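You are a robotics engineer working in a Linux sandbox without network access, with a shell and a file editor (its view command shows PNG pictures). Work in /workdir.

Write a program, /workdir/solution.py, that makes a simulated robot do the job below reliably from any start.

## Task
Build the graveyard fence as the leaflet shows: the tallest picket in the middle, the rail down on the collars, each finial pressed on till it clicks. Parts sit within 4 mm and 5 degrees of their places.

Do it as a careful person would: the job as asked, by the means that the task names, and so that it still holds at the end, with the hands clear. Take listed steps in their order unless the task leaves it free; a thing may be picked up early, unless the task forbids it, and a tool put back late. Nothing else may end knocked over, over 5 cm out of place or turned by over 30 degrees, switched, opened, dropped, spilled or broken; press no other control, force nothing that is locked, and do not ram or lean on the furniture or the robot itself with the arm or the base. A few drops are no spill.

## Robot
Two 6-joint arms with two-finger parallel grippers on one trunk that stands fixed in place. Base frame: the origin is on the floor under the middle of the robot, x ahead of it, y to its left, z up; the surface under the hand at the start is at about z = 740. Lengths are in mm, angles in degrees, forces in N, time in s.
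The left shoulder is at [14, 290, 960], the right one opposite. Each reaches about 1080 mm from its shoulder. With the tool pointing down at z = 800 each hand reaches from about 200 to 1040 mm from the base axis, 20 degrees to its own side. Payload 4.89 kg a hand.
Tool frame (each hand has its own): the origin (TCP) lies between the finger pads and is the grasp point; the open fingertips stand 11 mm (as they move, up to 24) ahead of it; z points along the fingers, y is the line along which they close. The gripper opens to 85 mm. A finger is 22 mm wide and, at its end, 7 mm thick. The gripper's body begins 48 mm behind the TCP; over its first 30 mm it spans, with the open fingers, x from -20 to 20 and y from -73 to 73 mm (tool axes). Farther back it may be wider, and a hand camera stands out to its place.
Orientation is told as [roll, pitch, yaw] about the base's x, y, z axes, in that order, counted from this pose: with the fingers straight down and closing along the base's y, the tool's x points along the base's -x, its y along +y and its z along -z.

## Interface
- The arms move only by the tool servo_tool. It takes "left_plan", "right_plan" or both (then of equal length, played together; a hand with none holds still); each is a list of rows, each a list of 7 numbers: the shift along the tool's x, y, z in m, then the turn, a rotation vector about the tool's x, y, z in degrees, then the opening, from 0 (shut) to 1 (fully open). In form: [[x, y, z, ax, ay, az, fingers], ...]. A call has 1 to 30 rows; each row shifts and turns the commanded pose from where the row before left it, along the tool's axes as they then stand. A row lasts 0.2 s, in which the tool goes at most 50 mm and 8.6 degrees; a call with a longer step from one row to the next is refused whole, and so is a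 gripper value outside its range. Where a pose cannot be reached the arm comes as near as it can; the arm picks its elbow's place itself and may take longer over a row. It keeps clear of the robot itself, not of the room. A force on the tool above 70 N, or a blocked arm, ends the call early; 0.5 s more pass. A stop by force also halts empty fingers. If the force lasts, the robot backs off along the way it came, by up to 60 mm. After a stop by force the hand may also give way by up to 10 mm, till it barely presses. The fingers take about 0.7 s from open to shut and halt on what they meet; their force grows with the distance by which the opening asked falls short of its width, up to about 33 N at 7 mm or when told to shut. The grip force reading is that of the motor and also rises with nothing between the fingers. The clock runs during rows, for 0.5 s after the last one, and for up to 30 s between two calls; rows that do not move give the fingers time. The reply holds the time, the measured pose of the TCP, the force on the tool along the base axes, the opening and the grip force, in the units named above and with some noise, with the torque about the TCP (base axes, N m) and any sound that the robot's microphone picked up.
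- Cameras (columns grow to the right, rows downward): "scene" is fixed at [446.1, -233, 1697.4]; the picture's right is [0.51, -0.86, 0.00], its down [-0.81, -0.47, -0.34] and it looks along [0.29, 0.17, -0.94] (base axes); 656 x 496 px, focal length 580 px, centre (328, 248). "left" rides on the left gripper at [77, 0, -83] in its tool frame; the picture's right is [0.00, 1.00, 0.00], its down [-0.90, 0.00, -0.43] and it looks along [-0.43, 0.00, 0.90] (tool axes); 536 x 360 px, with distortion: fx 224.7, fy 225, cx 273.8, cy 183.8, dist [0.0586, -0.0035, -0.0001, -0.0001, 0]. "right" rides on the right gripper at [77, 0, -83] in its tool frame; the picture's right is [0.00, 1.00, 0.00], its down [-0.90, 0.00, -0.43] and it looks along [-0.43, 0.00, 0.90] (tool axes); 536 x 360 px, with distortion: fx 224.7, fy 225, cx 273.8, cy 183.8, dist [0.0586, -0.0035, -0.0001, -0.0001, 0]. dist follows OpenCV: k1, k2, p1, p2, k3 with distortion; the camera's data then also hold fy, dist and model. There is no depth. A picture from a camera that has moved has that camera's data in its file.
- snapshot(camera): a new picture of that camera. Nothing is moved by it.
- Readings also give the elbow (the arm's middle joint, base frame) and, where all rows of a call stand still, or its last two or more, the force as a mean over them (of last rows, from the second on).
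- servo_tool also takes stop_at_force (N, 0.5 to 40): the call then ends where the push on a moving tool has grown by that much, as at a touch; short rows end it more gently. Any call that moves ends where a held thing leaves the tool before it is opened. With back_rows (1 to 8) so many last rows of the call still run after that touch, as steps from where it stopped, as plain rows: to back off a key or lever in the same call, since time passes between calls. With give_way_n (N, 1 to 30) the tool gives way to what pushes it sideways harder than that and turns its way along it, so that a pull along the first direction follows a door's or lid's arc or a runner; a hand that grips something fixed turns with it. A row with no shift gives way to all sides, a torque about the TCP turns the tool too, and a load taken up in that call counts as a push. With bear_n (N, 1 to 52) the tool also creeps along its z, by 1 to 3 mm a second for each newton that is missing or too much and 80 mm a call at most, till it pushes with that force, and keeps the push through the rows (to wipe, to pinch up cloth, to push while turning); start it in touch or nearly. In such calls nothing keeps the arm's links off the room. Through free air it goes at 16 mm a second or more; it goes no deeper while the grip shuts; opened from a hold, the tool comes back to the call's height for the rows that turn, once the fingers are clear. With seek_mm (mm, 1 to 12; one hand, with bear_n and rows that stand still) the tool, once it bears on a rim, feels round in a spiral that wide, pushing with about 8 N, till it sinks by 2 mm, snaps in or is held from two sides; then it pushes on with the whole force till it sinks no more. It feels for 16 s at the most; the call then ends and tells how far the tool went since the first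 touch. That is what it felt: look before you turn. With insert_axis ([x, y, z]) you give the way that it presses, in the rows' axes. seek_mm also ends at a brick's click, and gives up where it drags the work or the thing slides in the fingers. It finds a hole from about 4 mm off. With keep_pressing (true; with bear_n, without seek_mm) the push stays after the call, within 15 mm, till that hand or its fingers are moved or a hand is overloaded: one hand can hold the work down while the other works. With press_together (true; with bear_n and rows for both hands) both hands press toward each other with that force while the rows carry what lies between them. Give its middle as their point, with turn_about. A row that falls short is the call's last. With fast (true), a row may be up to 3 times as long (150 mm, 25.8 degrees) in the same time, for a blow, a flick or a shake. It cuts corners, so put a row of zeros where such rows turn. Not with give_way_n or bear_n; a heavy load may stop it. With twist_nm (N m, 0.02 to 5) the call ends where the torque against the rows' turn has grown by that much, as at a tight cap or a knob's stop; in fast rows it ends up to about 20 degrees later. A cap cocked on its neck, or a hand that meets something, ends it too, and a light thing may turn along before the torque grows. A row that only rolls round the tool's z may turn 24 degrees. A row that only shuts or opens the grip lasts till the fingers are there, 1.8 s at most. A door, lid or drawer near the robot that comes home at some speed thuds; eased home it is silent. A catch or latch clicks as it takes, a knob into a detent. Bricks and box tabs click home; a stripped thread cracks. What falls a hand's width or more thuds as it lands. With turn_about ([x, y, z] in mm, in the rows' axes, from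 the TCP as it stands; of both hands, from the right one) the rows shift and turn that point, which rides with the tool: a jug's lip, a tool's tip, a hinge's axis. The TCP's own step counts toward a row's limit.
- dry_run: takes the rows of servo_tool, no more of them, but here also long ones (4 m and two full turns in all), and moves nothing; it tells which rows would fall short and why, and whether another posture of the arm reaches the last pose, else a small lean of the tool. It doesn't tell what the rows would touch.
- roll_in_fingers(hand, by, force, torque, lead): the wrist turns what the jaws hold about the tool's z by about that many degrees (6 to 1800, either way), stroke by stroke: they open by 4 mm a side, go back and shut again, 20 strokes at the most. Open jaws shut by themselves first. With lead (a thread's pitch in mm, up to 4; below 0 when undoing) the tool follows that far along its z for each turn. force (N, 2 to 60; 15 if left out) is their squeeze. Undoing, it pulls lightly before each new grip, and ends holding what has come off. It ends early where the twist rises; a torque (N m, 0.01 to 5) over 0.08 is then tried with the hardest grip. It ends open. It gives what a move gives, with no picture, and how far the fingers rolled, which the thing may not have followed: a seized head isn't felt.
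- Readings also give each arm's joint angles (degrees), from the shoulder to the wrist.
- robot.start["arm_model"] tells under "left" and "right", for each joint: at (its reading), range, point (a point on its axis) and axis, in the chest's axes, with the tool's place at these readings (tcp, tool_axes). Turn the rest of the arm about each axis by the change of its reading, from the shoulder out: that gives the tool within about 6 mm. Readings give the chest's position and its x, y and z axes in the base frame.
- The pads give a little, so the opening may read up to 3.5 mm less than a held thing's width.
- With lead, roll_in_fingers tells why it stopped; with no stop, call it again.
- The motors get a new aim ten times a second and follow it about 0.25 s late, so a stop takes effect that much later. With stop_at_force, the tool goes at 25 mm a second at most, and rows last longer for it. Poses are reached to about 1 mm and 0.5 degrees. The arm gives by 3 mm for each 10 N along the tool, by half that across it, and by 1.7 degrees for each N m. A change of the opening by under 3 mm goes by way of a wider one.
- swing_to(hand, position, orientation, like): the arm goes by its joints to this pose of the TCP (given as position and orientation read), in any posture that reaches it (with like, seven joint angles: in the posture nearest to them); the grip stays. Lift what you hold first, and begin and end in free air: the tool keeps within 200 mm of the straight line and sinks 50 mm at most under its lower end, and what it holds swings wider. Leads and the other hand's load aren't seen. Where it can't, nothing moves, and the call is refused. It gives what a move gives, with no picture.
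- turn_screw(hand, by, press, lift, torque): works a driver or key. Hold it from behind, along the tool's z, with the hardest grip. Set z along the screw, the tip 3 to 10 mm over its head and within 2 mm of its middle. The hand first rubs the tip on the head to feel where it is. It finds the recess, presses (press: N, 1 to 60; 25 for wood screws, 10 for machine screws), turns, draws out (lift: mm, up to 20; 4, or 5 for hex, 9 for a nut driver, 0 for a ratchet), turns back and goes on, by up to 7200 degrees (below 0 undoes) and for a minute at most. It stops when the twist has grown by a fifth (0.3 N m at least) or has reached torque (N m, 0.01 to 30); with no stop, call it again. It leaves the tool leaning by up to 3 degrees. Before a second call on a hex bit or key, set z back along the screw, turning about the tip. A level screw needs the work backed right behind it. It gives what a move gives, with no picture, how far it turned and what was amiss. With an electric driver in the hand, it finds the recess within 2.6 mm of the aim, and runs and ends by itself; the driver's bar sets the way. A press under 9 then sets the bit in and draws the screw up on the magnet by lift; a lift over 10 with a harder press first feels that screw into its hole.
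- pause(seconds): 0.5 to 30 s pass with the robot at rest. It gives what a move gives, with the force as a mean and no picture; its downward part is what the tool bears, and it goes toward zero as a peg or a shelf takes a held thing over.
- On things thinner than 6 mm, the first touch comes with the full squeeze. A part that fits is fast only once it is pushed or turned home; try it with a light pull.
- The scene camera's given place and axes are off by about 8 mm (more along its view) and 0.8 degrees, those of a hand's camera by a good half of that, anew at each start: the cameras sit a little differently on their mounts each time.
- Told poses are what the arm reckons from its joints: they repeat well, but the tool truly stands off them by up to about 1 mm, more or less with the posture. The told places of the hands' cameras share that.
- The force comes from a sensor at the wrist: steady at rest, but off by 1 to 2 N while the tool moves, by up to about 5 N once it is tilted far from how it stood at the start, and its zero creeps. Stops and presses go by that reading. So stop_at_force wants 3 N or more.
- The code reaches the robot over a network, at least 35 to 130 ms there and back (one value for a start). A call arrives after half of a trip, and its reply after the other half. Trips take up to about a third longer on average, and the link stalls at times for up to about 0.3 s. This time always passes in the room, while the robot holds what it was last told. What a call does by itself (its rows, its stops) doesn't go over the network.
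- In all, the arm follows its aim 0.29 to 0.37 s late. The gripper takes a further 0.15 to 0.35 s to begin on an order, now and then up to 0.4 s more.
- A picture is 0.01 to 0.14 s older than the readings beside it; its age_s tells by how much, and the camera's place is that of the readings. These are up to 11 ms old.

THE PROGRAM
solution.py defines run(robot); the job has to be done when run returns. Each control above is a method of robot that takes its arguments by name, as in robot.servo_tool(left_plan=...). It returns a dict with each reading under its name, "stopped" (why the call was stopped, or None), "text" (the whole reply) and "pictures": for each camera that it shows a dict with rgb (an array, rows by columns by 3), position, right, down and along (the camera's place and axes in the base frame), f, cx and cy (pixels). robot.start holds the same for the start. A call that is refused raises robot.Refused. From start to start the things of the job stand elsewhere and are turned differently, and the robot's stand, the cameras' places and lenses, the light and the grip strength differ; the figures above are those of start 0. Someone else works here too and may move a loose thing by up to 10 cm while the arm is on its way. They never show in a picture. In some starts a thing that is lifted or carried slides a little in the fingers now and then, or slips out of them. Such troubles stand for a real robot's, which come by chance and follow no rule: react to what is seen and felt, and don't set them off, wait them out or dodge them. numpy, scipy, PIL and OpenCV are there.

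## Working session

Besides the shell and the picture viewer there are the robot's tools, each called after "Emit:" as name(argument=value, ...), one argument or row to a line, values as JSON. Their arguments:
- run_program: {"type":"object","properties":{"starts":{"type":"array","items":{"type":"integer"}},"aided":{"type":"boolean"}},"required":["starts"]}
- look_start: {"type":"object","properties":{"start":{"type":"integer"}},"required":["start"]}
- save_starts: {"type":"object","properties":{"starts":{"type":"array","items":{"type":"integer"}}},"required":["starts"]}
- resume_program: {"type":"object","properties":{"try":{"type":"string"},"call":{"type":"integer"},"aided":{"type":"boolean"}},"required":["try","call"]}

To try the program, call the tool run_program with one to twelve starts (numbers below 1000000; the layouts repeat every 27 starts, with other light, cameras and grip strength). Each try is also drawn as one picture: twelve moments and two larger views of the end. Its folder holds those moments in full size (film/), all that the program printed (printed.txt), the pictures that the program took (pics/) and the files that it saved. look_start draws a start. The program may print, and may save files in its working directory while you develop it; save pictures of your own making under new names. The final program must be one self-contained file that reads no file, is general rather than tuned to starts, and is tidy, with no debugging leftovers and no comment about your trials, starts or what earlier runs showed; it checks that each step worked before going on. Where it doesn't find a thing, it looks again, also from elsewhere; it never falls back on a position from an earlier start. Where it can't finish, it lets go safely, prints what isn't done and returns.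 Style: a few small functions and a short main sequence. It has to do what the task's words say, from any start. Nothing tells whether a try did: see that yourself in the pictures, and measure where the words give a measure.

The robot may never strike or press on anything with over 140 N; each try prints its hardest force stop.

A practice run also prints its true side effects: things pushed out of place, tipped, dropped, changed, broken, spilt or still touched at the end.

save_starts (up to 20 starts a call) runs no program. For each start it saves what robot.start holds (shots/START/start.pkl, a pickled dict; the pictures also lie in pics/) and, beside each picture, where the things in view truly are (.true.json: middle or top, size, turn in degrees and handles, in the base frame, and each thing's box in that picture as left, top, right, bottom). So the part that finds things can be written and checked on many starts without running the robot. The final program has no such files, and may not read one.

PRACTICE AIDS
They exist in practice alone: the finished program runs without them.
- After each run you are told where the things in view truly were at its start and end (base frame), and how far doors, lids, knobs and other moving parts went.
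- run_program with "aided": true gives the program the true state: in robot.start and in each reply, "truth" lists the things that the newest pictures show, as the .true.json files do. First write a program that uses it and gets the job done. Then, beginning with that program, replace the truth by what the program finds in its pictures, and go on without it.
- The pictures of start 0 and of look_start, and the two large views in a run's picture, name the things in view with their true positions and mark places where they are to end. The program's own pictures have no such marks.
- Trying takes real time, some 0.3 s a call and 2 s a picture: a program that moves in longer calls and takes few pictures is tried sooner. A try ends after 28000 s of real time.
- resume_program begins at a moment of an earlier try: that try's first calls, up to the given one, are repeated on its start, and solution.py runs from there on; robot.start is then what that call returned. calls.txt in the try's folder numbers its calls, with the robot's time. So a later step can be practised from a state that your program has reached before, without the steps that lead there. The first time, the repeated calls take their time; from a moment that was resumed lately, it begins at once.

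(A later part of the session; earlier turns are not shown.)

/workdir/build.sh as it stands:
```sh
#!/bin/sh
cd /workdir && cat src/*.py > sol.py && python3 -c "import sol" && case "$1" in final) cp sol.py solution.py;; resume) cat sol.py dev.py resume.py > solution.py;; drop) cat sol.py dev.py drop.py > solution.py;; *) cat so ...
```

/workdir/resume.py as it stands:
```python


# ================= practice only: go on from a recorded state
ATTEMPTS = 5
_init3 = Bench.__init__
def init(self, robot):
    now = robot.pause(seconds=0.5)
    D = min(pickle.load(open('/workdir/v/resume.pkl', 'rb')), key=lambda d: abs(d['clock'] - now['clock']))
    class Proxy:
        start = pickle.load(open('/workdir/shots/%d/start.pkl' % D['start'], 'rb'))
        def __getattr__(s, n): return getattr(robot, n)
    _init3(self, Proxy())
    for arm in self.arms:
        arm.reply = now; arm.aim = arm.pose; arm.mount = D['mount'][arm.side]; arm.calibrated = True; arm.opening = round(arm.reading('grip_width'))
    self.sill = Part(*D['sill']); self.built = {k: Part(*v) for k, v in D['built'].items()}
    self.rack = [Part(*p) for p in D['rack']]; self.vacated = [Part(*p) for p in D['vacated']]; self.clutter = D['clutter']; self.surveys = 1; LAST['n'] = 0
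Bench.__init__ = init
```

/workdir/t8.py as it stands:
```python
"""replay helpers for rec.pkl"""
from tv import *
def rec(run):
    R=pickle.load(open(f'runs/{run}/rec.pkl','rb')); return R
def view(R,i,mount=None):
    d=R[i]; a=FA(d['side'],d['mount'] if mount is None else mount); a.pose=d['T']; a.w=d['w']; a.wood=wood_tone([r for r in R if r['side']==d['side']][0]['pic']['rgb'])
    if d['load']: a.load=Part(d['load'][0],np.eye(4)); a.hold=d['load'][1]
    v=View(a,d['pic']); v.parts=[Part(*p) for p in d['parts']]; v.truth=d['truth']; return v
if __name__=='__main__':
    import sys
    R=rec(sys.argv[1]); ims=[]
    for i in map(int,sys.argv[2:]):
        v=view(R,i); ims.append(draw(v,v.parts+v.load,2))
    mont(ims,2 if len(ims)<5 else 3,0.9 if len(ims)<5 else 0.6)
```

```bash
cd /workdir && cat src/d_see.py src/e_find.py
```

```text
# ---------------------------------------------------------------- seeing

# Log brightness, log red/green and log green/blue, less those of bare wood; then their spreads.
PALETTE = {"wood": ((0.0, 0.0, 0.0), (0.38, 0.055, 0.06)),
           "grey": ((-0.48, -0.062, -0.135), (0.30, 0.05, 0.05)),
           "dark": ((-1.45, -0.05, -0.14), (0.45, 0.11, 0.12)),
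           "white": ((0.10, -0.03, -0.14), (0.25, 0.05, 0.05)),
           "red": ((-0.70, 0.40, 0.09), (0.55, 0.12, 0.12)),
           "brass": ((-0.75, 0.21, 0.66), (0.55, 0.10, 0.21)),
           "other": ((-0.50, 0.0, 0.0), (4.0, 4.0, 4.0))}


def tones(rgb):
    red, green, blue = np.log(cv2.GaussianBlur(rgb.astype(np.float32), (0, 0), 0.7) + 3).transpose(2, 0, 1)
    return np.dstack([(red + green + blue) / 3, red - green, green - blue])


def wood_tone(rgb):
    """How a camera renders bare wood: the yellowest of the bright, pale colours in a picture of the table."""
    tone = tones(rgb).reshape(-1, 3)
    tone = tone[(tone[:, 0] > np.median(tone[:, 0])) & (abs(tone[:, 1] - 0.08) < 0.16) & (tone[:, 2] < 0.5)]
    return np.median(tone[tone[:, 2] > np.percentile(tone[:, 2], 85) - 0.09], axis=0)


def colour_shares(rgb, wood):
    """For each colour of the kit and its surroundings, how well each pixel matches it (0 to 1)."""
    tone = tones(rgb) - wood
    bare = (abs(tone) < (0.7, 0.05, 0.06)).all(axis=2)
    tone[..., 0] -= np.median(tone[bare, 0]) if bare.mean() > 0.08 else 0
    odds = {name: np.exp(-0.5 * (((tone - middle) / spread) ** 2).sum(axis=2))
            for name, (middle, spread) in PALETTE.items()}
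    odds["other"] *= 0.001
    total = sum(odds.values())
    shares = {name: value / total for name, value in odds.items()}
    shares["grey"] += shares["white"] / 2
    shares["relief"] = np.hypot(*np.gradient(cv2.GaussianBlur(tone[..., 0], (0, 0), 1.5)))
    return {name: share.astype(np.float32) for name, share in shares.items()}


def sample(image, pixels):
    return cv2.remap(image, pixels.astype(np.float32), None, cv2.INTER_LINEAR, borderMode=cv2.BORDER_REPLICATE)


class View:
    """A picture from a hand camera, with the pose that the hand had."""

    def __init__(self, arm, picture):
        self.arm, self.tool, self.lens = arm, arm.pose, picture
        self.rgb = picture["rgb"].astype(np.float32)
        self.shares = colour_shares(self.rgb, arm.wood)
        self.load = [Part(arm.load.name, self.tool @ arm.hold)] if arm.load else []
        self.hand = [carry(self.tool, corners) for corners in hand_boxes(arm.reading("grip_width"))]

    @property
    def margin(self):
        """Each pixel's distance from the fingers or the picture's border."""
        clear = np.pad(np.ones(np.subtract(self.rgb.shape[:2], 2), np.uint8), 1)
        for corners in self.hand:
            cv2.fillConvexPoly(clear, cv2.convexHull(self.project(corners).astype(np.int32)), 0)
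        return cv2.distanceTransform(clear, cv2.DIST_L2, 3)

    def project(self, points, camera=None):
        """Pixels of points; those beside or behind the camera land far outside the picture."""
        local = carry(inverse(self.tool @ self.arm.mount if camera is None else camera), points)
        flat = np.clip(local[..., :2] / np.maximum(local[..., 2:], 1), -2.5, 2.5)
        square = (flat ** 2).sum(-1, keepdims=True)
        lens = self.lens
        bent = flat * (1 + lens["dist"][0] * square + lens["dist"][1] * square ** 2)
        return bent * (lens["f"], lens["fy"]) + (lens["cx"], lens["cy"])

    def outline(self, part, others):
        """Points on a part's visible outline: place, pixel, outward direction there, colour."""
        camera = self.tool @ self.arm.mount
        eye, margin, rims = camera[:3, 3], self.margin, []
        for block in (block for block in part.blocks if block.colour):
            corners = carry(part.pose, block.corners)
            local = carry(inverse(camera), corners)
            flat = local[:, :2] / np.maximum(local[:, 2:], 5)
            ring = cv2.convexHull(flat.astype(np.float32), returnPoints=False)[:, 0]
            ring = np.r_[ring, ring[0]]
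            spans = np.linalg.norm(np.diff(corners[ring], axis=0), axis=1)
            run = np.r_[0, np.cumsum(spans)]
            marks = np.arange(1, run[-1], 5 if len(corners) == 8 else 2)
            points, ahead = (np.transpose([np.interp(m, run, c) for c in corners[ring].T]) for m in (marks, marks + 0.01))
            outward = np.cross(ahead - points, points - eye)
            outward *= np.sign((outward * (points - corners.mean(0))).sum(1))[:, None]
            outward /= np.linalg.norm(outward, axis=1)[:, None] + 1e-12
            pixels = self.project(points)
            along = self.project(ahead) - pixels
            normals = along[:, ::-1] * (1, -1) / (np.linalg.norm(along, axis=1)[:, None] + 1e-12)
            normals *= np.sign((normals * (self.project(points + 0.1 * outward) - pixels)).sum(1))[:, None]
            beside = points + outward * np.linalg.norm(points - eye, axis=1)[:, None] * 2.5 / self.lens["f"]
            keep = sample(margin, pixels[None])[0] > 4
            for body in {part, *others, *self.load}:
                back = inverse(body.pose)
                origin = carry(back, eye)
                for other in body.blocks:
                    if other.solid and keep.any() and not (body is part and other is block):
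                        alike = other.colour == block.colour
                        entry = other.entry(origin, carry(back, (beside if alike else points)[keep]) - origin)
                        keep[keep] = entry > (1e9 if alike else 0.99)
            rims.append((points[keep], pixels[keep], normals[keep], block.colour))
        return [rim for rim in rims if len(rim[0])]

    def edges(self, pixels, normals, colour, reach):
        """How far out along each normal the colour really ends; NaN where it does not.

        Sharp steps count, while the slow ramps of shadows hardly do."""
        def at(profile, out):
            return np.roll(profile, round(-2 * out), axis=1)[:, 6:-6]

        steps = np.arange(-reach - 3.5, reach + 3.6, 0.5)
        lines = pixels[:, None] + steps[:, None] * normals[:, None]
        side = normals[:, None, ::-1] * (0.7, -0.7)
        rgb, share = ((sample(image, lines + side) + sample(image, lines - side)) / 2
                      for image in (self.rgb, self.shares[colour]))
        slope = np.linalg.norm(at(rgb, 1) - at(rgb, -1) - (at(rgb, 3) - at(rgb, -3)) / 4, axis=2)
        inside, outside = ((at(share, 1.5 * way) + at(share, 2.5 * way)) / 2 for way in (-1, 1))
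        ends = inside * (1 - (0.97 if colour in ("red", "brass") else 0.7) * outside)
        merit = np.minimum(ends, 0.6) * slope * np.exp(-0.5 * (steps[6:-6] / reach) ** 2)
        merit = merit[:, 1:-1] * (slope[:, 1:-1] >= np.maximum(slope[:, :-2], slope[:, 2:]))
        rows, best = np.arange(len(pixels)), merit.argmax(1)
        before, top, after = (slope[rows, best + k] for k in range(3))
        offset = steps[7 + best] + np.clip(0.25 * (after - before) / (2 * top - before - after + 1e-6), -0.5, 0.5)
        return np.where(merit[rows, best] > 1, offset, np.nan)


def fit(part, views, leeway, others=(), frame=None, mount_leeway=np.zeros(6), reaches=(10, 6, 3, 2)):
    """Moves a part till its outline lies on the edges in the views.

    The leeway is how far it may be off, along and about the axes of a frame. With mount leeway
    the camera's place on the hand is corrected too. Returns the numbers of outline points that
    then lie on an edge and that do not."""
    frame = shift(*part.middle) if frame is None else frame
    arm, first, mount = views[0].arm, inverse(frame) @ part.pose, views[0].arm.mount
    scale = np.diag(np.r_[leeway, mount_leeway, 0.3])
    scale = scale[:, scale.any(axis=0)]
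    guess, found = np.zeros(scale.shape[1]), np.zeros(0)

    def misfit(guess):
        step = scale @ guess
        part.pose, arm.mount = frame @ nudge(step[:6]) @ first, mount @ nudge(step[6:12])
        return np.concatenate([((view.project(carry(part.pose, points)) - targets) * normals).sum(1)
                               for view, points, targets, normals in matches]) + step[12]

    for reach in reaches:
        matches = []
        for view in views:
            for points, pixels, normals, colour in view.outline(part, others):
                targets = pixels + normals * view.edges(pixels, normals, colour, reach)[:, None]
                matches.append((view, carry(inverse(part.pose), points), targets, normals))
        if not matches:
            return 0, 0
        errors = misfit(guess)
        seen = np.isfinite(errors)
        slopes = np.transpose([misfit(guess + 0.01 * unit) - errors for unit in np.eye(len(guess))])[seen] / 0.01
        change = np.zeros(len(guess))
        for width in np.geomspace(reach, reach / 4, 5):
            weighted = slopes.T / (1 + ((errors[seen] + slopes @ change) / width) ** 2)
            change = -np.linalg.solve(weighted @ slopes + np.eye(len(guess)), weighted @ errors[seen] + guess)
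        guess += change
        found = abs(misfit(guess)) < 1.2
    return found.sum(), (~found).sum()


def convincing(counts):
    hits, misses = counts
    return hits > 20 + misses


# ---------------------------------------------------------------- finding

CELL = 3.0
GRID = np.stack(np.meshgrid(np.arange(300, 1200, CELL), np.arange(-750, 550, CELL), indexing="ij"), axis=-1)


def level(height):
    return np.dstack([GRID, np.full(GRID.shape[:2], height)])


def from_above(views, colour, height, hidden=()):
    """Each view's share of a colour on a level plane, and the weight that it deserves there."""
    plane, shares, weights = level(height), [], []
    for view in views:
        margin = view.margin
        for part in hidden:
            cv2.fillConvexPoly(margin, cv2.convexHull(view.project(part.skin).astype(np.int32)), 0)
        pixels = view.project(plane)
        shares.append(sample(view.shares[colour], pixels))
        weights.append((sample(cv2.erode(margin, np.ones((9, 9))), pixels) > 0)
                       / np.linalg.norm((plane - view.tool[:3, 3]) / 300, axis=2) ** 2)
    return np.array(shares), np.array(weights)


def mosaic(views, colour, height, hidden=()):
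    shares, weights = from_above(views, colour, height, hidden)
    return ((shares * weights).sum(axis=0) / (weights.sum(axis=0) + 1e-6)).astype(np.float32)


def sightings(name, rest, views, hidden=(), most=14):
    """Poses at which the views show something like a part that rests in a given way, best first."""
    blocks = [block for block in SHAPES[name] if block.colour]
    corners = carry(rest, np.vstack([block.corners for block in blocks]))
    middle = (corners.min(axis=0) + corners.max(axis=0)) / 2
    maps = {colour: mosaic(views, colour, middle[2], hidden) for colour in {block.colour for block in blocks}}
    length, width = np.ptp(corners[:, :2], axis=0)
    half = int(length / 2 / CELL) + 8
    angles = np.linspace(0, 360, int(length / 3) if length > 1.5 * width else 1, endpoint=False)
    poses, scores = [turn("z", angle) @ shift(*-middle[:2]) @ rest for angle in angles], []
    for pose in poses:
        stencil = np.zeros((2 * half + 1,) * 2, np.uint8)
        for block in blocks:
            outline = (carry(pose, block.corners)[:, 1::-1] / CELL + half).round().astype(np.int32)
            cv2.fillConvexPoly(stencil, cv2.convexHull(outline), list(maps).index(block.colour) + 1)
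        around = (cv2.dilate(stencil, np.ones((9, 9))) > 0) & (stencil == 0)
        scores.append(0)
        for number, (colour, image) in enumerate(maps.items(), 1):
            kernel = (stencil == number) / (stencil == number).sum() - around / around.sum()
            scores[-1] += cv2.filter2D(image, -1, kernel) * (1 if colour == blocks[0].colour else 0.4)
    scores = np.array(scores)
    peaks = np.argwhere((scores == maximum_filter(scores, (3, 7, 7), mode="wrap")) & (scores > 0.25))
    peaks = sorted(peaks, key=lambda peak: -scores[tuple(peak)])[:most]
    return [shift(*GRID[row, column]) @ poses[angle] for angle, row, column in peaks]


def shows_colours(part, views):
    """Whether each piece of a part has its proper colour in some view."""
    def share(block, view):
        inside = carry(part.pose, (block.corners + block.corners.mean(axis=0)) / 2)
        return sample(view.shares[block.colour], view.project(inside)[None]).mean()

    return all(max(share(block, view) for view in views) > 0.3 for block in part.blocks if block.colour)


def verify(part, views, known):
    """Fits a sighted part to the views and tells how well it is borne out: 0 if not."""
    hits, misses = fit(part, views, (8, 8, 8, 8, 8, 8), known, reaches=(8, 5, 3, 2))
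    if part.upright:
        floor = min((TABLE_Z, BOARD_Z, TABLE_Z + SILL[2]), key=lambda z: abs(z - part.pose[2, 3]))
        part.pose = shift(*part.middle[:2], floor)
    if hits > misses / 2:
        leeway = (3, 3, 0.5, 0, 0, 0) if part.upright else (3, 3, 3, 8, 8, 8)
        hits, misses = fit(part, views, leeway, known, reaches=(4, 3, 2))
    bottom = part.skin[:, 2].min()
    if not (convincing((hits, misses)) and TABLE_Z - 20 < bottom < BOARD_Z + 45 and shows_colours(part, views)):
        return 0
    part.pose = raised(part.pose, max(TABLE_Z - bottom, 0))
    return hits - misses


def find_parts(names, views, known, searches=((0, ()),)):
    """As many of the named parts as the views show, apart from those that are known.

    Each search has a height above the usual one and a list of parts to be masked out."""
    rated = []
    for name, (height, hidden) in product(sorted(set(names)), searches):
        for rest in RESTS[name]:
            for pose in sightings(name, raised(rest, height), views, hidden):
                part = Part(name, pose)
                rated.append((-verify(part, views, known), part))
    wanted, found = list(names), []
    for doubt, part in sorted(rated, key=by_cost):
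        if doubt < 0 and part.name in wanted and all(other.distance(part.middle) > 9 for other in found):
            wanted.remove(part.name)
            found.append(part)
    return found


def find_clutter(views, parts):
    """Points on all else that stands on the table. What is white is the leaflet, leaning back."""
    shares, weights = from_above(views, "wood", TABLE_Z, parts)
    bare = (shares * (weights > 0)).max(axis=0) > 0.5
    covered = cv2.morphologyEx(np.uint8(weights.any(axis=0) & ~bare), cv2.MORPH_OPEN, np.ones((7, 7)))
    covered = cv2.morphologyEx(covered, cv2.MORPH_CLOSE, np.ones((23, 23))) > 0
    _, patches, sizes, _ = cv2.connectedComponentsWithStats(cv2.erode(np.uint8(bare), np.ones((5, 5))))
    table = np.zeros(bare.shape, np.uint8)
    wood = cv2.findNonZero(np.uint8(patches == 1 + sizes[1:, cv2.CC_STAT_AREA].argmax()))
    cv2.fillConvexPoly(table, cv2.convexHull(wood), 1)
    ahead = GRID[..., 0]
    covered &= ahead > np.where(table, ahead, np.inf).min(axis=0) + 20
    depth = ahead - np.maximum.accumulate(np.where(covered, 0, ahead), axis=0)
    white = cv2.dilate(cv2.blur(mosaic(views, "white", TABLE_Z, parts), (9, 9)), np.ones((15, 15))) > 0.3
    height = np.where(white, np.minimum(2.4 * depth, 275), 100)
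    cells = np.dstack([GRID, height])[::3, ::3][covered[::3, ::3]]
    return np.vstack([cells * (1, 1, share) + TABLE_Z * UP for share in (0.5, 1)])


def find_free_spots(views):
    """Places where the table or the board is bare and level."""
    rough = (mosaic(views, "relief", BOARD_Z - 4) > 0.022) | (mosaic(views, "wood", BOARD_Z - 4) < 0.5)
    room = cv2.distanceTransform(np.uint8(~rough), cv2.DIST_L2, 3) * CELL
    return GRID[::6, ::6][room[::6, ::6] > 25]
```

```bash
cd /workdir && cat src/f_plan.py src/g_bench.py
```

```text
# ---------------------------------------------------------------- planning

ENTRY = {"picket": HOLE_DEPTH, "rail": PICKET_LENGTH["tall picket"] - COLLAR_TOP, "finial": SOCKET_DEPTH}
PLAY = 12.0
STANDOFF = 80.0
LIFT = 50.0


def clearance(arm, tool, width, obstacles, floor, load=()):
    """The least gap, up to 30 mm, between the hand, wrist or load at a pose and all else."""
    blocks = [*hand_blocks(round(width)), *load]
    corners = np.vstack([block.corners for block in blocks])
    placed = carry(tool, corners)
    near = obstacles.query_ball_point(carry(tool, (0, 0, -70)), 330 if load else 230)
    near = carry(inverse(tool), obstacles.data[near])
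    near = near[((near > corners.min(axis=0) - 30) & (near < corners.max(axis=0) + 30)).all(axis=1)]
    first, middle, _ = arm.joints(arm.posture(tool))
    wrist = np.vstack([carry(first, [(0, -arm.offset * share, 0) for share in (0, 0.5, 1)]), middle[:3, 3]])
    return min(30, placed[:, 2].min() - floor, obstacles.query(wrist, distance_upper_bound=95)[0].min() - 60,
               *(block.distance(near).min(initial=30) for block in blocks))


def route(arm, goal, obstacles):
    """Poses that take the hand and its load to a goal, around everything that is known."""
    load = [Block(None, carry(arm.hold, block.corners)) for block in arm.load.blocks] if arm.load else ()
    width, start = arm.reading("grip_width"), arm.pose

    def room(tool):
        return -1 if arm.strain(tool) == np.inf else clearance(arm, tool, width, obstacles, BOARD_Z + 10, load)

    ends = [(tool[:3, 3], room(tool) - 2) for tool in (start, goal)]
    detours = [(0, 0, 0), (0, 0, 60), (-80, 0, 10), (0, 0, 130), (-100, 0, 110), (0, 0, 220), (-150, 0, 210)]
    for wanted in (22, 8):
        @lru_cache
        def leg(first, first_detour, second, second_detour):
            poses = arm.sweep(*(shift(*detour) @ (start, goal)[end]
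                                for end, detour in ((first, first_detour), (second, second_detour))))
            fine = all(room(tool) >= min(wanted, *(gap + 0.15 * np.linalg.norm(tool[:3, 3] - place) for place, gap in ends))
                       for tool in poses)
            return poses if fine else None

        for out, back in sorted(product(detours, detours), key=lambda pair: np.abs(pair).sum()):
            legs = (0, detours[0], 0, out), (1, back, 1, detours[0]), (0, out, 1, back)
            if all(leg(*part) for part in legs):
                return leg(*legs[0]) + leg(*legs[2]) + leg(*legs[1])
    raise Setback(f"no free way for the {arm.side} hand")


@dataclass
class Grasp:
    """A tool pose in a part's frame, the part's width there, and a cost for how little it is liked."""
    cost: float
    pose: np.ndarray
    width: float

    def approach(self, pose):
        """Tool poses from the part at a pose back to where the hand starts."""
        return [pose @ self.pose @ shift(z=-back) for back in (0, 35, STANDOFF)]


def grasps(part, fetching):
    """Ways to hold a part. One that is only fetched from an awkward spot may be held in more ways."""
    if part.kind == "rail":
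        rolls = (0, -12, 12, -24, 24) if fetching else (0,)
        for out, roll, ahead in product((112, 128, 145, 75, 30), rolls, (18, 21)):
            cost = (out / 150 if fetching else abs(out - 112) / 12) + abs(roll) / 8 + (ahead - 18) / 2
            place = shift(-out, 0, RAIL[2] / 2) @ turn("yx", -4, roll)
            yield Grasp(cost, place @ POINT_DOWN @ shift(z=-ahead), RAIL[1])
        return
    if part.kind == "picket":
        width, heights, leans, aheads = 16, (72, 82, 58), (50, 43, 58, 66, 74), (15, 18, 20.5)
        heights += (132, 35, 152) if fetching else ()
    else:
        width, heights, leans, aheads = 25, (19,), (25, 12, 38, 0, 50, 62, 75), (18, 20.5)
    for height, lean, ahead in product(heights, leans + ((90, 110, 130) if fetching else ()), aheads):
        cost = 0.05 * abs(height - heights[0]) + 0.025 * abs(lean - leans[0]) + 0.25 * (ahead - aheads[0])
        yield Grasp(cost, shift(z=height) @ turn("y", -lean) @ POINT_DOWN @ shift(z=-ahead), width)
    if part.kind == "finial" and fetching and not part.upright:
        plumb = shift(z=FINIAL_HEIGHT / 2) @ turn("y", -np.degrees(np.arccos(part.pose[2, 2]))) @ POINT_DOWN
        for side, skew, aside, ahead in product((-90, 90), (0, -8, 8), (0, 2, 4, 6), np.arange(5, 14, 1.5)):
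            pose = plumb @ turn("ZY", side + skew, -16) @ shift(aside, 0, -ahead)
            yield Grasp(1.2 * aside + abs(skew) / 16 + ahead / 2, pose, FINIAL_HEIGHT)


def likenesses(part, pose, rolls=(0,)):
    """Poses in which a part looks the same as in a given one, each with a cost."""
    if part.kind == "rail":
        return [(abs(roll) / 5, pose @ turn("zx", flip, roll)) for flip, roll in product((0, 180), rolls)]
    if abs(pose[2, 2]) > 0.7:
        return [(0, pose @ turn("z", spin)) for spin in range(0, 360, 12)]
    flat = pose @ turn("z", heading(-pose[2, :3]))
    return [(abs(spin) / 15, flat @ turn("z", spin)) for spin in (0, -12, 12)]


def easiest(arm, poses, grasp, obstacles, floor, rise):
    """Of these poses of a part, the one at which the hand takes or leaves it with most ease."""
    def tools(pose):
        return [*grasp.approach(pose), raised(pose @ grasp.pose, rise)]

    fingers = carry(grasp.pose, np.vstack(hand_boxes(grasp.width) + hand_boxes(grasp.width + PLAY)))
    rated = [(cost + arm.strain(*tools(pose)) + arm.doubt(pose @ grasp.pose), pose) for cost, pose in poses
             if (pose @ grasp.pose)[2, 2] < -0.2 and carry(pose, fingers)[:, 2].min() > floor + 0.5]
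    best = np.inf, None
    for cost, pose in sorted(rated, key=by_cost):
        if cost >= best[0]:
            break
        least = np.inf
        for tool in tools(pose):
            if least > 1.5:
                least = min(least, clearance(arm, tool, grasp.width + PLAY, obstacles, floor - 12))
        if least > 1.5:
            best = min(best, (cost + (max(14 - least, 0) / 5) ** 2, pose), key=by_cost)
    return best


@dataclass
class Plan:
    """How one arm takes a part from a pose and leaves it in another."""
    cost: float
    arm: Arm = None
    part: Part = None
    grasp: Grasp = None
    start: np.ndarray = None
    goal: np.ndarray = None

    def room(self, other):
        """The least gap between the hand and another part, at either end of the move."""
        return min(clearance(self.arm, tool, self.grasp.width + PLAY, KDTree(other.skin), 0)
                   for tool in self.grasp.approach(self.start) + self.grasp.approach(self.goal))


def plan_move(bench, parts, goal, ignoring=(), fetching=False):
    """The easiest way to bring one of these parts to a goal, which it enters from above."""
    best = Plan(np.inf)
    for part in parts:
        obstacles = bench.obstacles(part, *ignoring)
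        floor = TABLE_Z if part.skin[:, 2].min() < (TABLE_Z + BOARD_Z) / 2 else BOARD_Z
        starts, goals = likenesses(part, part.pose), likenesses(part, goal, (0, -3, 3, -6, 6))
        rise = 25 if fetching else ENTRY[part.kind] + 10
        for grasp, arm in product(sorted(grasps(part, fetching), key=lambda grasp: grasp.cost), bench.arms):
            if grasp.cost >= best.cost:
                break
            taking, start = easiest(arm, starts, grasp, obstacles, floor, LIFT)
            if grasp.cost + taking < best.cost:
                leaving, end = easiest(arm, goals, grasp, obstacles, TABLE_Z, rise)
                if grasp.cost + taking + leaving < best.cost:
                    best = Plan(grasp.cost + taking + leaving, arm, part, grasp, start, end)
    return best


# ---------------------------------------------------------------- the bench

SURVEY_SPOTS = {"left": [(520, 230), (760, 200), (540, 0)], "right": [(760, -60), (760, -350), (520, -420), (500, -130)]}
SURVEY_HEIGHT = 1070.0


def seat(name, hole):
    """Where a part belongs, in the sill's frame."""
    height = {"rail": COLLAR_TOP, "finial": PICKET_LENGTH[PICKET_FOR_HOLE[hole]] - SOCKET_DEPTH}.get(name, 0)
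    return shift(hole * PITCH, 0, SILL[2] - HOLE_DEPTH + height)


class Bench:
    """The arms, and all that is known about the table."""

    def __init__(self, robot):
        self.arms = [Arm(robot, side) for side in ("left", "right")]
        self.sill, self.built = None, {}
        self.loose, self.rack, self.vacated = [], [], []
        self.clutter = self.free_spots = np.zeros((1, 3))
        self.surveys = 0

    @property
    def fence(self):
        return [self.sill, *self.built.values()] if self.sill else []

    def others(self, *parts):
        return [part for part in self.fence + self.loose if part not in parts]

    def obstacles(self, *but):
        parts = self.others(*but) + [part for part in self.rack if part not in but]
        return KDTree(np.vstack([self.clutter, *(part.skin for part in parts)]))

    def park(self, arm):
        spot = shift(420, np.sign(arm.base[1]) * 540, 1100) @ POINT_DOWN
        if apart(arm.pose, spot)[0] > 20:
            arm.follow(*route(arm, spot, self.obstacles()))

    def travel(self, arm, goal):
        for other in self.arms:
            if other is not arm:
                self.park(other)
        arm.follow(*route(arm, goal, self.obstacles()))

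    def photograph(self):
        """Pictures of the whole table, from somewhat different places each time."""
        offset = turn("z", 140 * self.surveys)[:2, 0] * 45 * (self.surveys > 0)
        self.surveys += 1
        views = []
        for arm in self.arms:
            for spot in SURVEY_SPOTS[arm.side]:
                self.travel(arm, shift(*(spot + offset), SURVEY_HEIGHT) @ turn("y", -5 * (spot[0] > 700)) @ POINT_DOWN)
                arm.grip(FULL_OPENING)
                views.append(arm.look())
        return views

    def viewpoint(self, arm, target, distance, spin, slope):
        """A free pose, close to the one asked for, from which the hand camera sees a point."""
        aim, obstacles = shift(*target) @ turn("z", heading(target - arm.base) * 0.8), self.obstacles()
        for extra in range(16):
            tool = (aim @ turn("y", -min(slope + 4 * extra, 68)) @ POINT_DOWN @ turn("z", spin)
                    @ shift(-35, 0, -distance - 8 * extra))
            if arm.strain(tool) < 1.2 and clearance(arm, tool, FULL_OPENING, obstacles, BOARD_Z) > 25:
                return tool
        raise Setback(f"the {arm.side} hand cannot get a view")

    def calibrate(self, arm):
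        """Finds where the camera really sits on the hand, from views of the sill all round."""
        views = []
        for setting in (210, 0, 5), (160, -60, 20), (130, 0, 45), (160, 60, 20):
            self.travel(arm, self.viewpoint(arm, self.sill.middle, *setting))
            views.append(arm.look())
        arm.mount = arm.told_mount
        hits, misses = fit(self.sill, views, (10, 10, 0.7, 0.1, 0.1, 3), mount_leeway=(5, 5, 8, 0.7, 0.7, 0.7),
                           reaches=(24, 16, 10, 6, 3, 2, 2))
        if hits < 400 + 4 * misses:
            raise Setback(f"the {arm.side} camera's views of the sill disagree")
        arm.calibrated = True

    def move_fence(self, before):
        for part in self.built.values():
            part.pose = self.sill.pose @ inverse(before) @ part.pose

    def track_sill(self, views):
        """Brings the place of the sill, and of what is built on it, up to date."""
        before = self.sill.pose
        if not convincing(fit(self.sill, views, (2, 2, 0.7, 0.1, 0.1, 0.7), self.others(self.sill), reaches=(8, 4, 2, 2))):
            self.sill.pose = before
            return False
        self.move_fence(before)
        return True

    def find_sill(self, views):
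        for arm in reversed(self.arms):
            for sill in find_parts(["sill"], [view for view in views if view.arm is arm], ()):
                before = self.sill.pose if self.sill else turn("z", 90)
                yaw = heading(sill.pose[:, 0] * np.sign(sill.pose[:, 0] @ before[:, 0]))
                self.sill = Part("sill", shift(*sill.pose[:2, 3], TABLE_Z) @ turn("z", yaw))
                return self.move_fence(before)
        raise Setback("the sill is not in sight")

    def inspect(self, views, step):
        """Notes whether the views show a step as done. A part that may not be home yet counts as loose."""
        place, was_built, rated = self.sill.pose @ seat(*step), self.built.get(step), []
        for height in [0] if was_built else np.arange(0, ENTRY[step[0].split()[-1]] + 6, 12):
            part = Part(step[0], raised(place, height))
            hits, misses = fit(part, views, (1, 1, 4, 2, 2, 0.5), self.others(was_built), part.pose, reaches=(6, 3, 2))
            rated.append((misses - hits, part))
        doubt, part = min(rated, key=by_cost)
        if was_built:
            if doubt > 40:
                del self.built[step]
        elif doubt < -20:
            if part.name != "finial" and abs(part.skin[:, 2] - Part(part.name, place).skin[:, 2]).max() < 3:
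                self.built[step] = Part(part.name, place)
            else:
                self.loose.append(part)

    def review(self, views):
        """Checks what is built, and has a close look at the place that comes next."""
        for step in STEPS:
            if step not in self.built:
                place = carry(self.sill.pose @ seat(*step), 50 * UP)
                arm = min(self.arms, key=lambda arm: abs(place[1] - arm.base[1]))
                self.travel(arm, self.viewpoint(arm, place, 210, 0, 30))
                views = [*views, arm.look()]
            self.inspect(views, step)
            if step not in self.built:
                return

    def lean(self, views, hole):
        """How far the top of a picket stands off its place, as it has some play in its hole."""
        name = PICKET_FOR_HOLE[hole]
        place, top = self.sill.pose @ seat(name, hole), PICKET_LENGTH[name] * UP
        post = Part(name, place)
        if not convincing(fit(post, views, (0.5, 0.5, 0.3, 0.8, 0.8, 0), self.others(self.built[name, hole]), place)):
            raise Setback(f"the {name} no longer stands where it did")
        return (carry(post.pose, top) - carry(place, top))[:2]

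    def survey(self):
        """Looks for the sill, for every part and for whatever else is in the way."""
        views = self.photograph()
        self.loose = []
        if not (self.sill and self.track_sill(views)):
            self.find_sill(views)
        for arm in self.arms:
            if not arm.calibrated:
                self.clutter = find_clutter(views, self.fence)
                self.calibrate(arm)
        self.review(views)
        wanted = [step[0] for step in STEPS if step not in self.built]
        searches = [(0, self.others())]
        if self.surveys > 1:
            searches += [(height, self.others(self.sill)) for height in (0, 30)]
        self.loose += find_parts(wanted[len(self.loose):], views, self.others(), searches)
        self.rack = self.rack or [Part("rack", likenesses(part, part.pose)[0][1]) for part in self.loose
                                  if part.kind == "picket" and abs(part.middle[2] - RACK_Z) < 3]
        self.clutter, self.free_spots = find_clutter(views, self.others()), find_free_spots(views)
```

```bash
cd /workdir && cat src/h_act.py; cat dev.py; cat lg.sh; cat t18.py
```

```text
# ---------------------------------------------------------------- handling

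HANDY_SPOT = (560, -80)


def confirm(bench, part, views):
    """Measures a loose part anew from close by."""
    before, tilt = part.middle, 0 if part.upright else 2
    for chosen in views[-1:], views:
        counts = fit(part, chosen, (4, 4, 1, tilt, tilt, 3), bench.others(part))
        if not convincing(counts) or np.linalg.norm(part.middle - before) > 8:
            raise Setback(f"the {part.name} is no longer where it was")


def check_hold(bench, arm, view):
    """Measures how the load sits in the fingers now, since it may have slid."""
    load = view.load[0]
    counts = fit(load, [view], (3, 0.7, 3, 2, 3, 2), bench.others(), view.tool @ shift(z=15),
                 reaches=(20, 12, 6, 3, 2, 2))
    if not convincing(counts):
        raise Setback(f"the {load.name} does not sit in the fingers as it should")
    arm.hold = inverse(view.tool) @ load.pose


def close_on(bench, arm, part, grasp, views):
    """Slides the open fingers over a part and shuts them. If they land on wood, they stay just above it."""
    if arm.follow(part.pose @ grasp, step=5, stop_at_force=6):
        short = apart(arm.pose, part.pose @ grasp)[0]
        if short > 7:
            raise Setback(f"the fingers met something at the {part.name}")
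        grasp = grasp @ shift(z=-short - 1)
    confirm(bench, part, [*views, arm.look()])
    arm.settle(part.pose @ grasp)
    arm.load, arm.hold = part, inverse(grasp)
    arm.grip(0)
    if not arm.holding:
        raise Setback(f"the fingers missed the {part.name}")


def take(bench, plan):
    arm, part, grasp = plan.arm, plan.part, plan.grasp
    part.pose, arm.held_width = plan.start, grasp.width
    arm.failed_grasps.append(part.pose @ grasp.pose)
    arm.grip(grasp.width + PLAY)
    bench.travel(arm, grasp.approach(part.pose)[2])
    views = [arm.look()]
    confirm(bench, part, views)
    bench.loose.remove(part)
    arm.follow(grasp.approach(part.pose)[1], step=20)
    try:
        close_on(bench, arm, part, grasp.pose, views)
    except Setback:
        release(arm)
        raise
    arm.failed_grasps.pop()


def release(arm):
    arm.load = None
    arm.grip(arm.held_width + PLAY)
    arm.follow(arm.pose @ shift(z=-STANDOFF), step=20)


def set_down(bench, arm, pose):
    part, tool = arm.load, pose @ inverse(arm.hold)
    bench.travel(arm, raised(tool, 25))
    if not arm.follow(raised(tool, -20), step=4, stop_at_force=4):
        raise Setback(f"nothing bears the {part.name} there")
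    part.pose = arm.pose @ arm.hold
    release(arm)
    bench.loose.append(part)


def resting_places(bench, part, plans):
    """Poses in which a part could be left, clear of all else: where its like has been, or on bare wood."""
    spots, obstacles = KDTree(bench.free_spots), bench.obstacles(part, *bench.rack)
    from_all, from_sill = (40, 110) if part.kind == "finial" else (8, 20)

    def clear(pose):
        moved = Part(part.name, pose)
        return (obstacles.query(moved.skin[::5])[0].min() > from_all
                and bench.sill.distance(moved.skin).min() > from_sill
                and all(plan.room(moved) > 20 for plan in plans))

    yield from filter(clear, (old.pose for old in bench.vacated if old.name == part.name))
    nearby = sorted(bench.free_spots, key=lambda spot: np.hypot(*(spot - HANDY_SPOT)))[:500]
    lying = [turn("z", yaw) @ rest for rest in RESTS[part.name][-1:] for yaw in (0, -90, 90)]
    as_it_is = [turn("z", yaw) @ part.pose for yaw in (0, -45, 45)]
    for rest in RESTS[part.name][:-1] + lying + as_it_is:
        skin = Part(part.name, rest).skin
        centred, chosen = shift(*-skin[:, :2].mean(axis=0), BOARD_Z - skin[:, 2].min()), []
        for spot in nearby:
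            if (len(chosen) < 2 and all(np.hypot(*(spot - other)) > 60 for other in chosen)
                    and spots.query(carry(centred, skin[::5])[:, :2] + spot)[0].max() < 35
                    and clear(shift(*spot) @ centred @ rest)):
                chosen.append(spot)
                yield shift(*spot) @ centred @ rest


def set_aside(bench, part, place=None, plans=()):
    """Moves a part out of the way of some plans, or to where it can be taken for its place from.

    Tells whether that could be done."""
    for goal in resting_places(bench, part, plans):
        plan = plan_move(bench, [part], goal, fetching=True)
        if plan.arm and (place is None or plan_move(bench, [Part(part.name, goal)], place, [part]).cost < 6):
            take(bench, plan)
            plan.arm.follow(raised(plan.arm.pose, LIFT), step=12)
            set_down(bench, plan.arm, plan.goal)
            return True
    return False


def perched(part, place):
    """Whether a loose part already sits over its place in the fence."""
    return np.hypot(*(part.pose - place)[:2, 3]) < 6 and abs(part.pose[2, 2]) > 0.95


def choose_plan(bench, name, place):
    """A plan to bring a part to its place. What stands in the way, or lies badly, is first moved."""
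    for moves_left in 3, 2, 1, 0:
        parts = [part for part in bench.loose if part.name == name]
        if not parts:
            raise Setback(f"no {name} is in sight")
        parts = [part for part in parts if perched(part, place)] or parts
        finials = [part for part in bench.loose if part.name == "finial"]
        plan = plan_move(bench, parts, place)
        free = plan_move(bench, parts, place, finials) if moves_left and plan.cost > 4 else plan
        if free.cost + 3.5 < plan.cost:
            hindrance = min((part for part in finials if part is not free.part), key=free.room)
            if set_aside(bench, hindrance, plans=[free]):
                continue
        if plan.arm:
            return plan
        if not (moves_left and any(set_aside(bench, part, place) for part in parts)):
            raise Setback(f"the {name} cannot be brought to its place")


def lower(arm, seated):
    """Lowers the load towards the tool pose at which it is seated; tells whether it went home."""
    def short():
        return arm.pose[2, 3] - seated[2, 3]

    arm.heard = ""
    arm.follow(raised(seated, -4), step=5, stop_at_force=12)
    if arm.load.kind == "finial" and "snap" not in arm.heard and short() < SOCKET_DEPTH - 6:
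        arm.follow(raised(seated, -8), step=3, stop_at_force=25)
    return "snap" in arm.heard or short() < 3


def install(bench, step, arm, goal):
    """Brings the load home into its place; the goal is given in the sill's frame."""
    part, entry = arm.load, ENTRY[arm.load.kind]
    views, lean = [], np.zeros(2)

    def tool(height, offset=(0, 0)):
        return shift(*(lean + offset), height) @ bench.sill.pose @ goal @ inverse(arm.hold)

    def measure():
        views.append(arm.look())
        check_hold(bench, arm, views[-1])
        if not bench.track_sill(views) and part.kind != "finial":
            raise Setback("the sill is no longer where it was")

    bench.travel(arm, tool(entry + 15, (-50, 0)))
    measure()
    for offset in (0, 0), (0, 0), (-2, 0), (2, 0), (0, -2), (0, 2):
        arm.follow(tool(entry + (30 if part.kind == "finial" else 10)), step=15)
        measure()
        if part.kind == "finial":
            lean[:] = bench.lean(views[-1:], step[1])
        arm.follow(tool(entry + 3, offset), step=15)
        arm.settle(tool(entry + 3, offset))
        if lower(arm, tool(0, offset)):
            if np.hypot(*(lean + offset)) > 1:
                arm.follow(shift(*-(lean + offset)) @ arm.pose)
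            return
        arm.follow(tool(entry + 5, offset), step=10)
    raise Setback(f"the {part.name} does not go home")


def build(bench, step):
    place = bench.sill.pose @ seat(*step)
    plan = choose_plan(bench, step[0], place)
    arm, part, goal = plan.arm, plan.part, inverse(bench.sill.pose) @ plan.goal
    take(bench, plan)
    above = part.pose[2, 3] - place[2, 3]
    if not perched(part, place):
        bench.vacated.append(Part(part.name, part.pose))
        arm.follow(raised(arm.pose, LIFT), step=12)
        install(bench, step, arm, goal)
    elif part.kind != "finial" or not lower(arm, raised(arm.pose, -above)):
        arm.follow(raised(arm.pose, ENTRY[part.kind] + 20 - above), step=8)
        install(bench, step, arm, goal)
    release(arm)
    if part.kind == "finial":
        bench.built[step] = Part(part.name, bench.sill.pose @ seat(*step))
    bench.inspect([arm.look()], step)
    if step not in bench.built:
        raise Setback(f"the {part.name} does not sit right")


def clear_around_sill(bench):
    """Fetches finials that the fence would put out of reach."""
    for part in [part for part in bench.loose if part.name == "finial" and part.middle[2] < TABLE_Z + 2 * SILL[2]]:
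        along, across, _ = carry(inverse(bench.sill.pose), part.middle)
        if abs(along) < SILL[0] / 2 + 70 and across * bench.sill.pose[0, 1] > (-70 if part.upright else -110):
            set_aside(bench, part)


def empty_hands(bench):
    """Puts what a hand still holds back where it came from."""
    for arm in bench.arms:
        if arm.holding:
            set_down(bench, arm, arm.load.pose)
        elif arm.load:
            release(arm)


def assemble(bench):
    empty_hands(bench)
    bench.survey()
    clear_around_sill(bench)
    for step in STEPS:
        if step not in bench.built:
            build(bench, step)


def withdraw(bench):
    empty_hands(bench)
    for arm in bench.arms:
        bench.park(arm)


def persist(job, bench, attempts):
    for _ in range(attempts):
        try:
            return job(bench)
        except Setback as setback:
            print("Setback:", setback)


def run(robot):
    bench = Bench(robot)
    persist(assemble, bench, ATTEMPTS)
    persist(withdraw, bench, 3)
    missing = [f"{name} at hole {hole + 3}" for name, hole in STEPS if (name, hole) not in bench.built]
    print("Not done: " + ", ".join(missing) if missing else "The fence is built.")


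# ================= dev logging
import pickle, time, traceback, builtins
np.set_printoptions(precision=1, suppress=True, linewidth=200)
T0 = time.time(); LOG = open('log.txt', 'w'); REC = []; LAST = {}
def log(*a):
    builtins.print(*a, file=LOG, flush=True)
def print(*a):
    log('PRINT', *a); builtins.print(*[str(x)[:110] for x in a])
def _things(r):
    t = r.get('truth') or []
    return t if isinstance(t, list) else t['things']
def _err(p):
    ts = [t for t in LAST.get('truth', []) if p.name in t['name']]
    if not ts: return ''
    c = carry(p.pose, (0, 0, {'sill': 20, 'rail': 7, 'finial': 28}.get(p.name) or PICKET_LENGTH[p.name] / 2))
    t = min(ts, key=lambda t: np.linalg.norm(c - t['centre']))
    return 'err %s tilt %.1f/%s' % (c - t['centre'], np.degrees(np.arccos(np.clip(p.pose[2, 2], -1, 1))), t['tilt'])
_send = Arm.send
def send(self, rows, **o):
    s = _send(self, rows, **o); r = self.reply; LAST['n'] = LAST.get('n', 0) + 1
    if o or s or r.get('heard') or len(rows) > 1:
        log('   send', LAST['n'], self.side[0], len(rows), o or '', 't%.0f' % r['clock'], np.array(self.reading('position')), 'F', np.array(self.reading('force')), 'w', self.reading('grip_width'), r.get('heard') or '', (s or '')[:90] if s and 'as was asked' not in s else 'TOUCH' if s else '')
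    return s
Arm.send = send
def look(self):
    r = self.robot.snapshot(camera=self.side); LAST['n'] += 1; LAST['truth'] = _things(r)
    v = View(self, r['pictures'][self.side]); v.n = len(REC)
    REC.append(dict(side=self.side, pic=dict(r['pictures'][self.side]), T=self.pose, w=self.reading('grip_width'), truth=LAST['truth'], mount=self.mount, wood=self.wood,
                    load=self.load and (self.load.name, self.hold), parts=[(p.name, p.pose) for p in LAST['bench'].others()]))
    log('  look', v.n, 'call', LAST['n']); return v
Arm.look = look
_follow = Arm.follow
def follow(self, *poses, **k):
    r = _follow(self, *poses, **k)
    if not r: log('      miss', ' '.join('%.2f' % x for x in gap(poses[-1], self.pose)))
    return r
Arm.follow = follow
_fit = fit
def fit(part, views, *a, **k):
    b = part.pose; c = _fit(part, views, *a, **k)
    if not LAST.get('quiet'): log('  fit', part.name, [v.n for v in views], int(c[0]), int(c[1]), 'moved', gap(b, part.pose), _err(part))
    return c
_fp = find_parts
def find_parts(names, views, known, *a):
    LAST['quiet'] = 1; f = _fp(names, views, known, *a); LAST['quiet'] = 0
    log('found', len(f), 'of', len(names), *['%s%s%s' % (p.name[0], p.middle.round().astype(int), '' if p.kind != 'finial' or p.upright else 'lying') for p in f]); return f
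def _wrap(name, say):
    f = globals()[name]
    def g(*a, **k):
        log(name.upper(), say(*a), 'real %.0f cpu %.0f' % (time.time() - T0, time.process_time())); return f(*a, **k)
    globals()[name] = g
_wrap('take', lambda b, p: '%s %s cost %.1f at %s lean %.0f grasp %s' % (p.part.name, p.arm.side, p.cost, p.part.middle, np.degrees(np.arccos(-p.grasp.pose[2, 2])), (p.grasp.pose[:3, 3], p.grasp.width)))
_wrap('install', lambda b, s, a, g: str(s))
_wrap('set_down', lambda b, a, p: str(p[:3, 3]))
_wrap('set_aside', lambda b, p, *a: p.name)
_init = Bench.__init__
def init(self, robot): _init(self, robot); LAST['bench'] = self
Bench.__init__ = init
_run = run
ATTEMPTS = 4
def run(robot):
    t0 = time.time()
    try: _run(robot)
    except Exception: log(traceback.format_exc()); print('CRASH', traceback.format_exc().splitlines()[-1])
    for a in LAST['bench'].arms: log('mount', gap(a.told_mount, a.mount))
    log('real', time.time() - t0, 'cpu', time.process_time())
    pickle.dump(REC, open('rec.pkl', 'wb'))
#!/bin/sh
# short digest of a run's log
for r in "$@"; do echo "== $r"; grep -E "^(TAKE|SET_|DROP|PRINT|found|real|Trace)|thud|left the" runs/$r/log.txt | sed -E 's/ grasp .*//; s/^found ([0-9]+ of [0-9]+).*/found \1/; s/ real .* cpu .*//; s/TAKE //; s/ at \[.*\]//; s/ picket//' | cut -c1-140 | tr '\n' '|'; echo; echo "descents $(grep -c "force': 12" runs/$r/log.txt) installs $(grep -c ^INSTALL runs/$r/log.txt)"; done
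"""lean statistics: per finial install, true picket-centre offset vs estimate"""
from t8 import *
import glob
rows=[]
for f in sorted(glob.glob('runs/01[01]*/rec.pkl')):
    run=f.split('/')[1]; R=rec(run); line=[]
    for i,r in enumerate(R):
        if r['load'] and r['load'][0]=='finial' and i+1<len(R) and R[i-1]['load'] and not R[i-2]['load']:
            T={t['name']+str(t['centre']):t for t in r['truth']}.values()
            S=[t for t in T if 'sill' in t['name']]
            if not S: continue
            sill=tpose(S[0])[1]; held=(r['T']@r['load'][1])[:3,3]
            P=min([t for t in T if 'picket' in t['name']],key=lambda t:np.hypot(*(np.array(t['centre'])-held)[:2]))
            loc=carry(inverse(sill),P['centre']); hole=round(loc[0]/66); loc[0]-=66*hole
            d=sill[:2,:2]@loc[:2]
            line.append('%s(%.1f %.1f)'%(P['name'][0],*d))
    last=R[-1]['truth']; S=[t for t in last if 'sill' in t['name']]; end=[]
    if S:
        sill=tpose(S[0])[1]
        for t in last:
            if 'finial' in t['name']:
                loc=carry(inverse(sill),t['centre']); hole=round(loc[0]/66); loc[0]-=66*hole; end.append('%d:(%.1f %.1f)'%(hole,*(sill[:2,:2]@loc[:2])))
    print(run,*line,'|',*sorted(end))
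print(R[-1]['truth'][:3])
```

```bash
cd /workdir && ./build.sh && tail -3 solution.py
```

```text
    for a in LAST['bench'].arms: log('mount', gap(a.told_mount, a.mount))
    log('real', time.time() - t0, 'cpu', time.process_time())
    pickle.dump(REC, open('rec.pkl', 'wb'))
```

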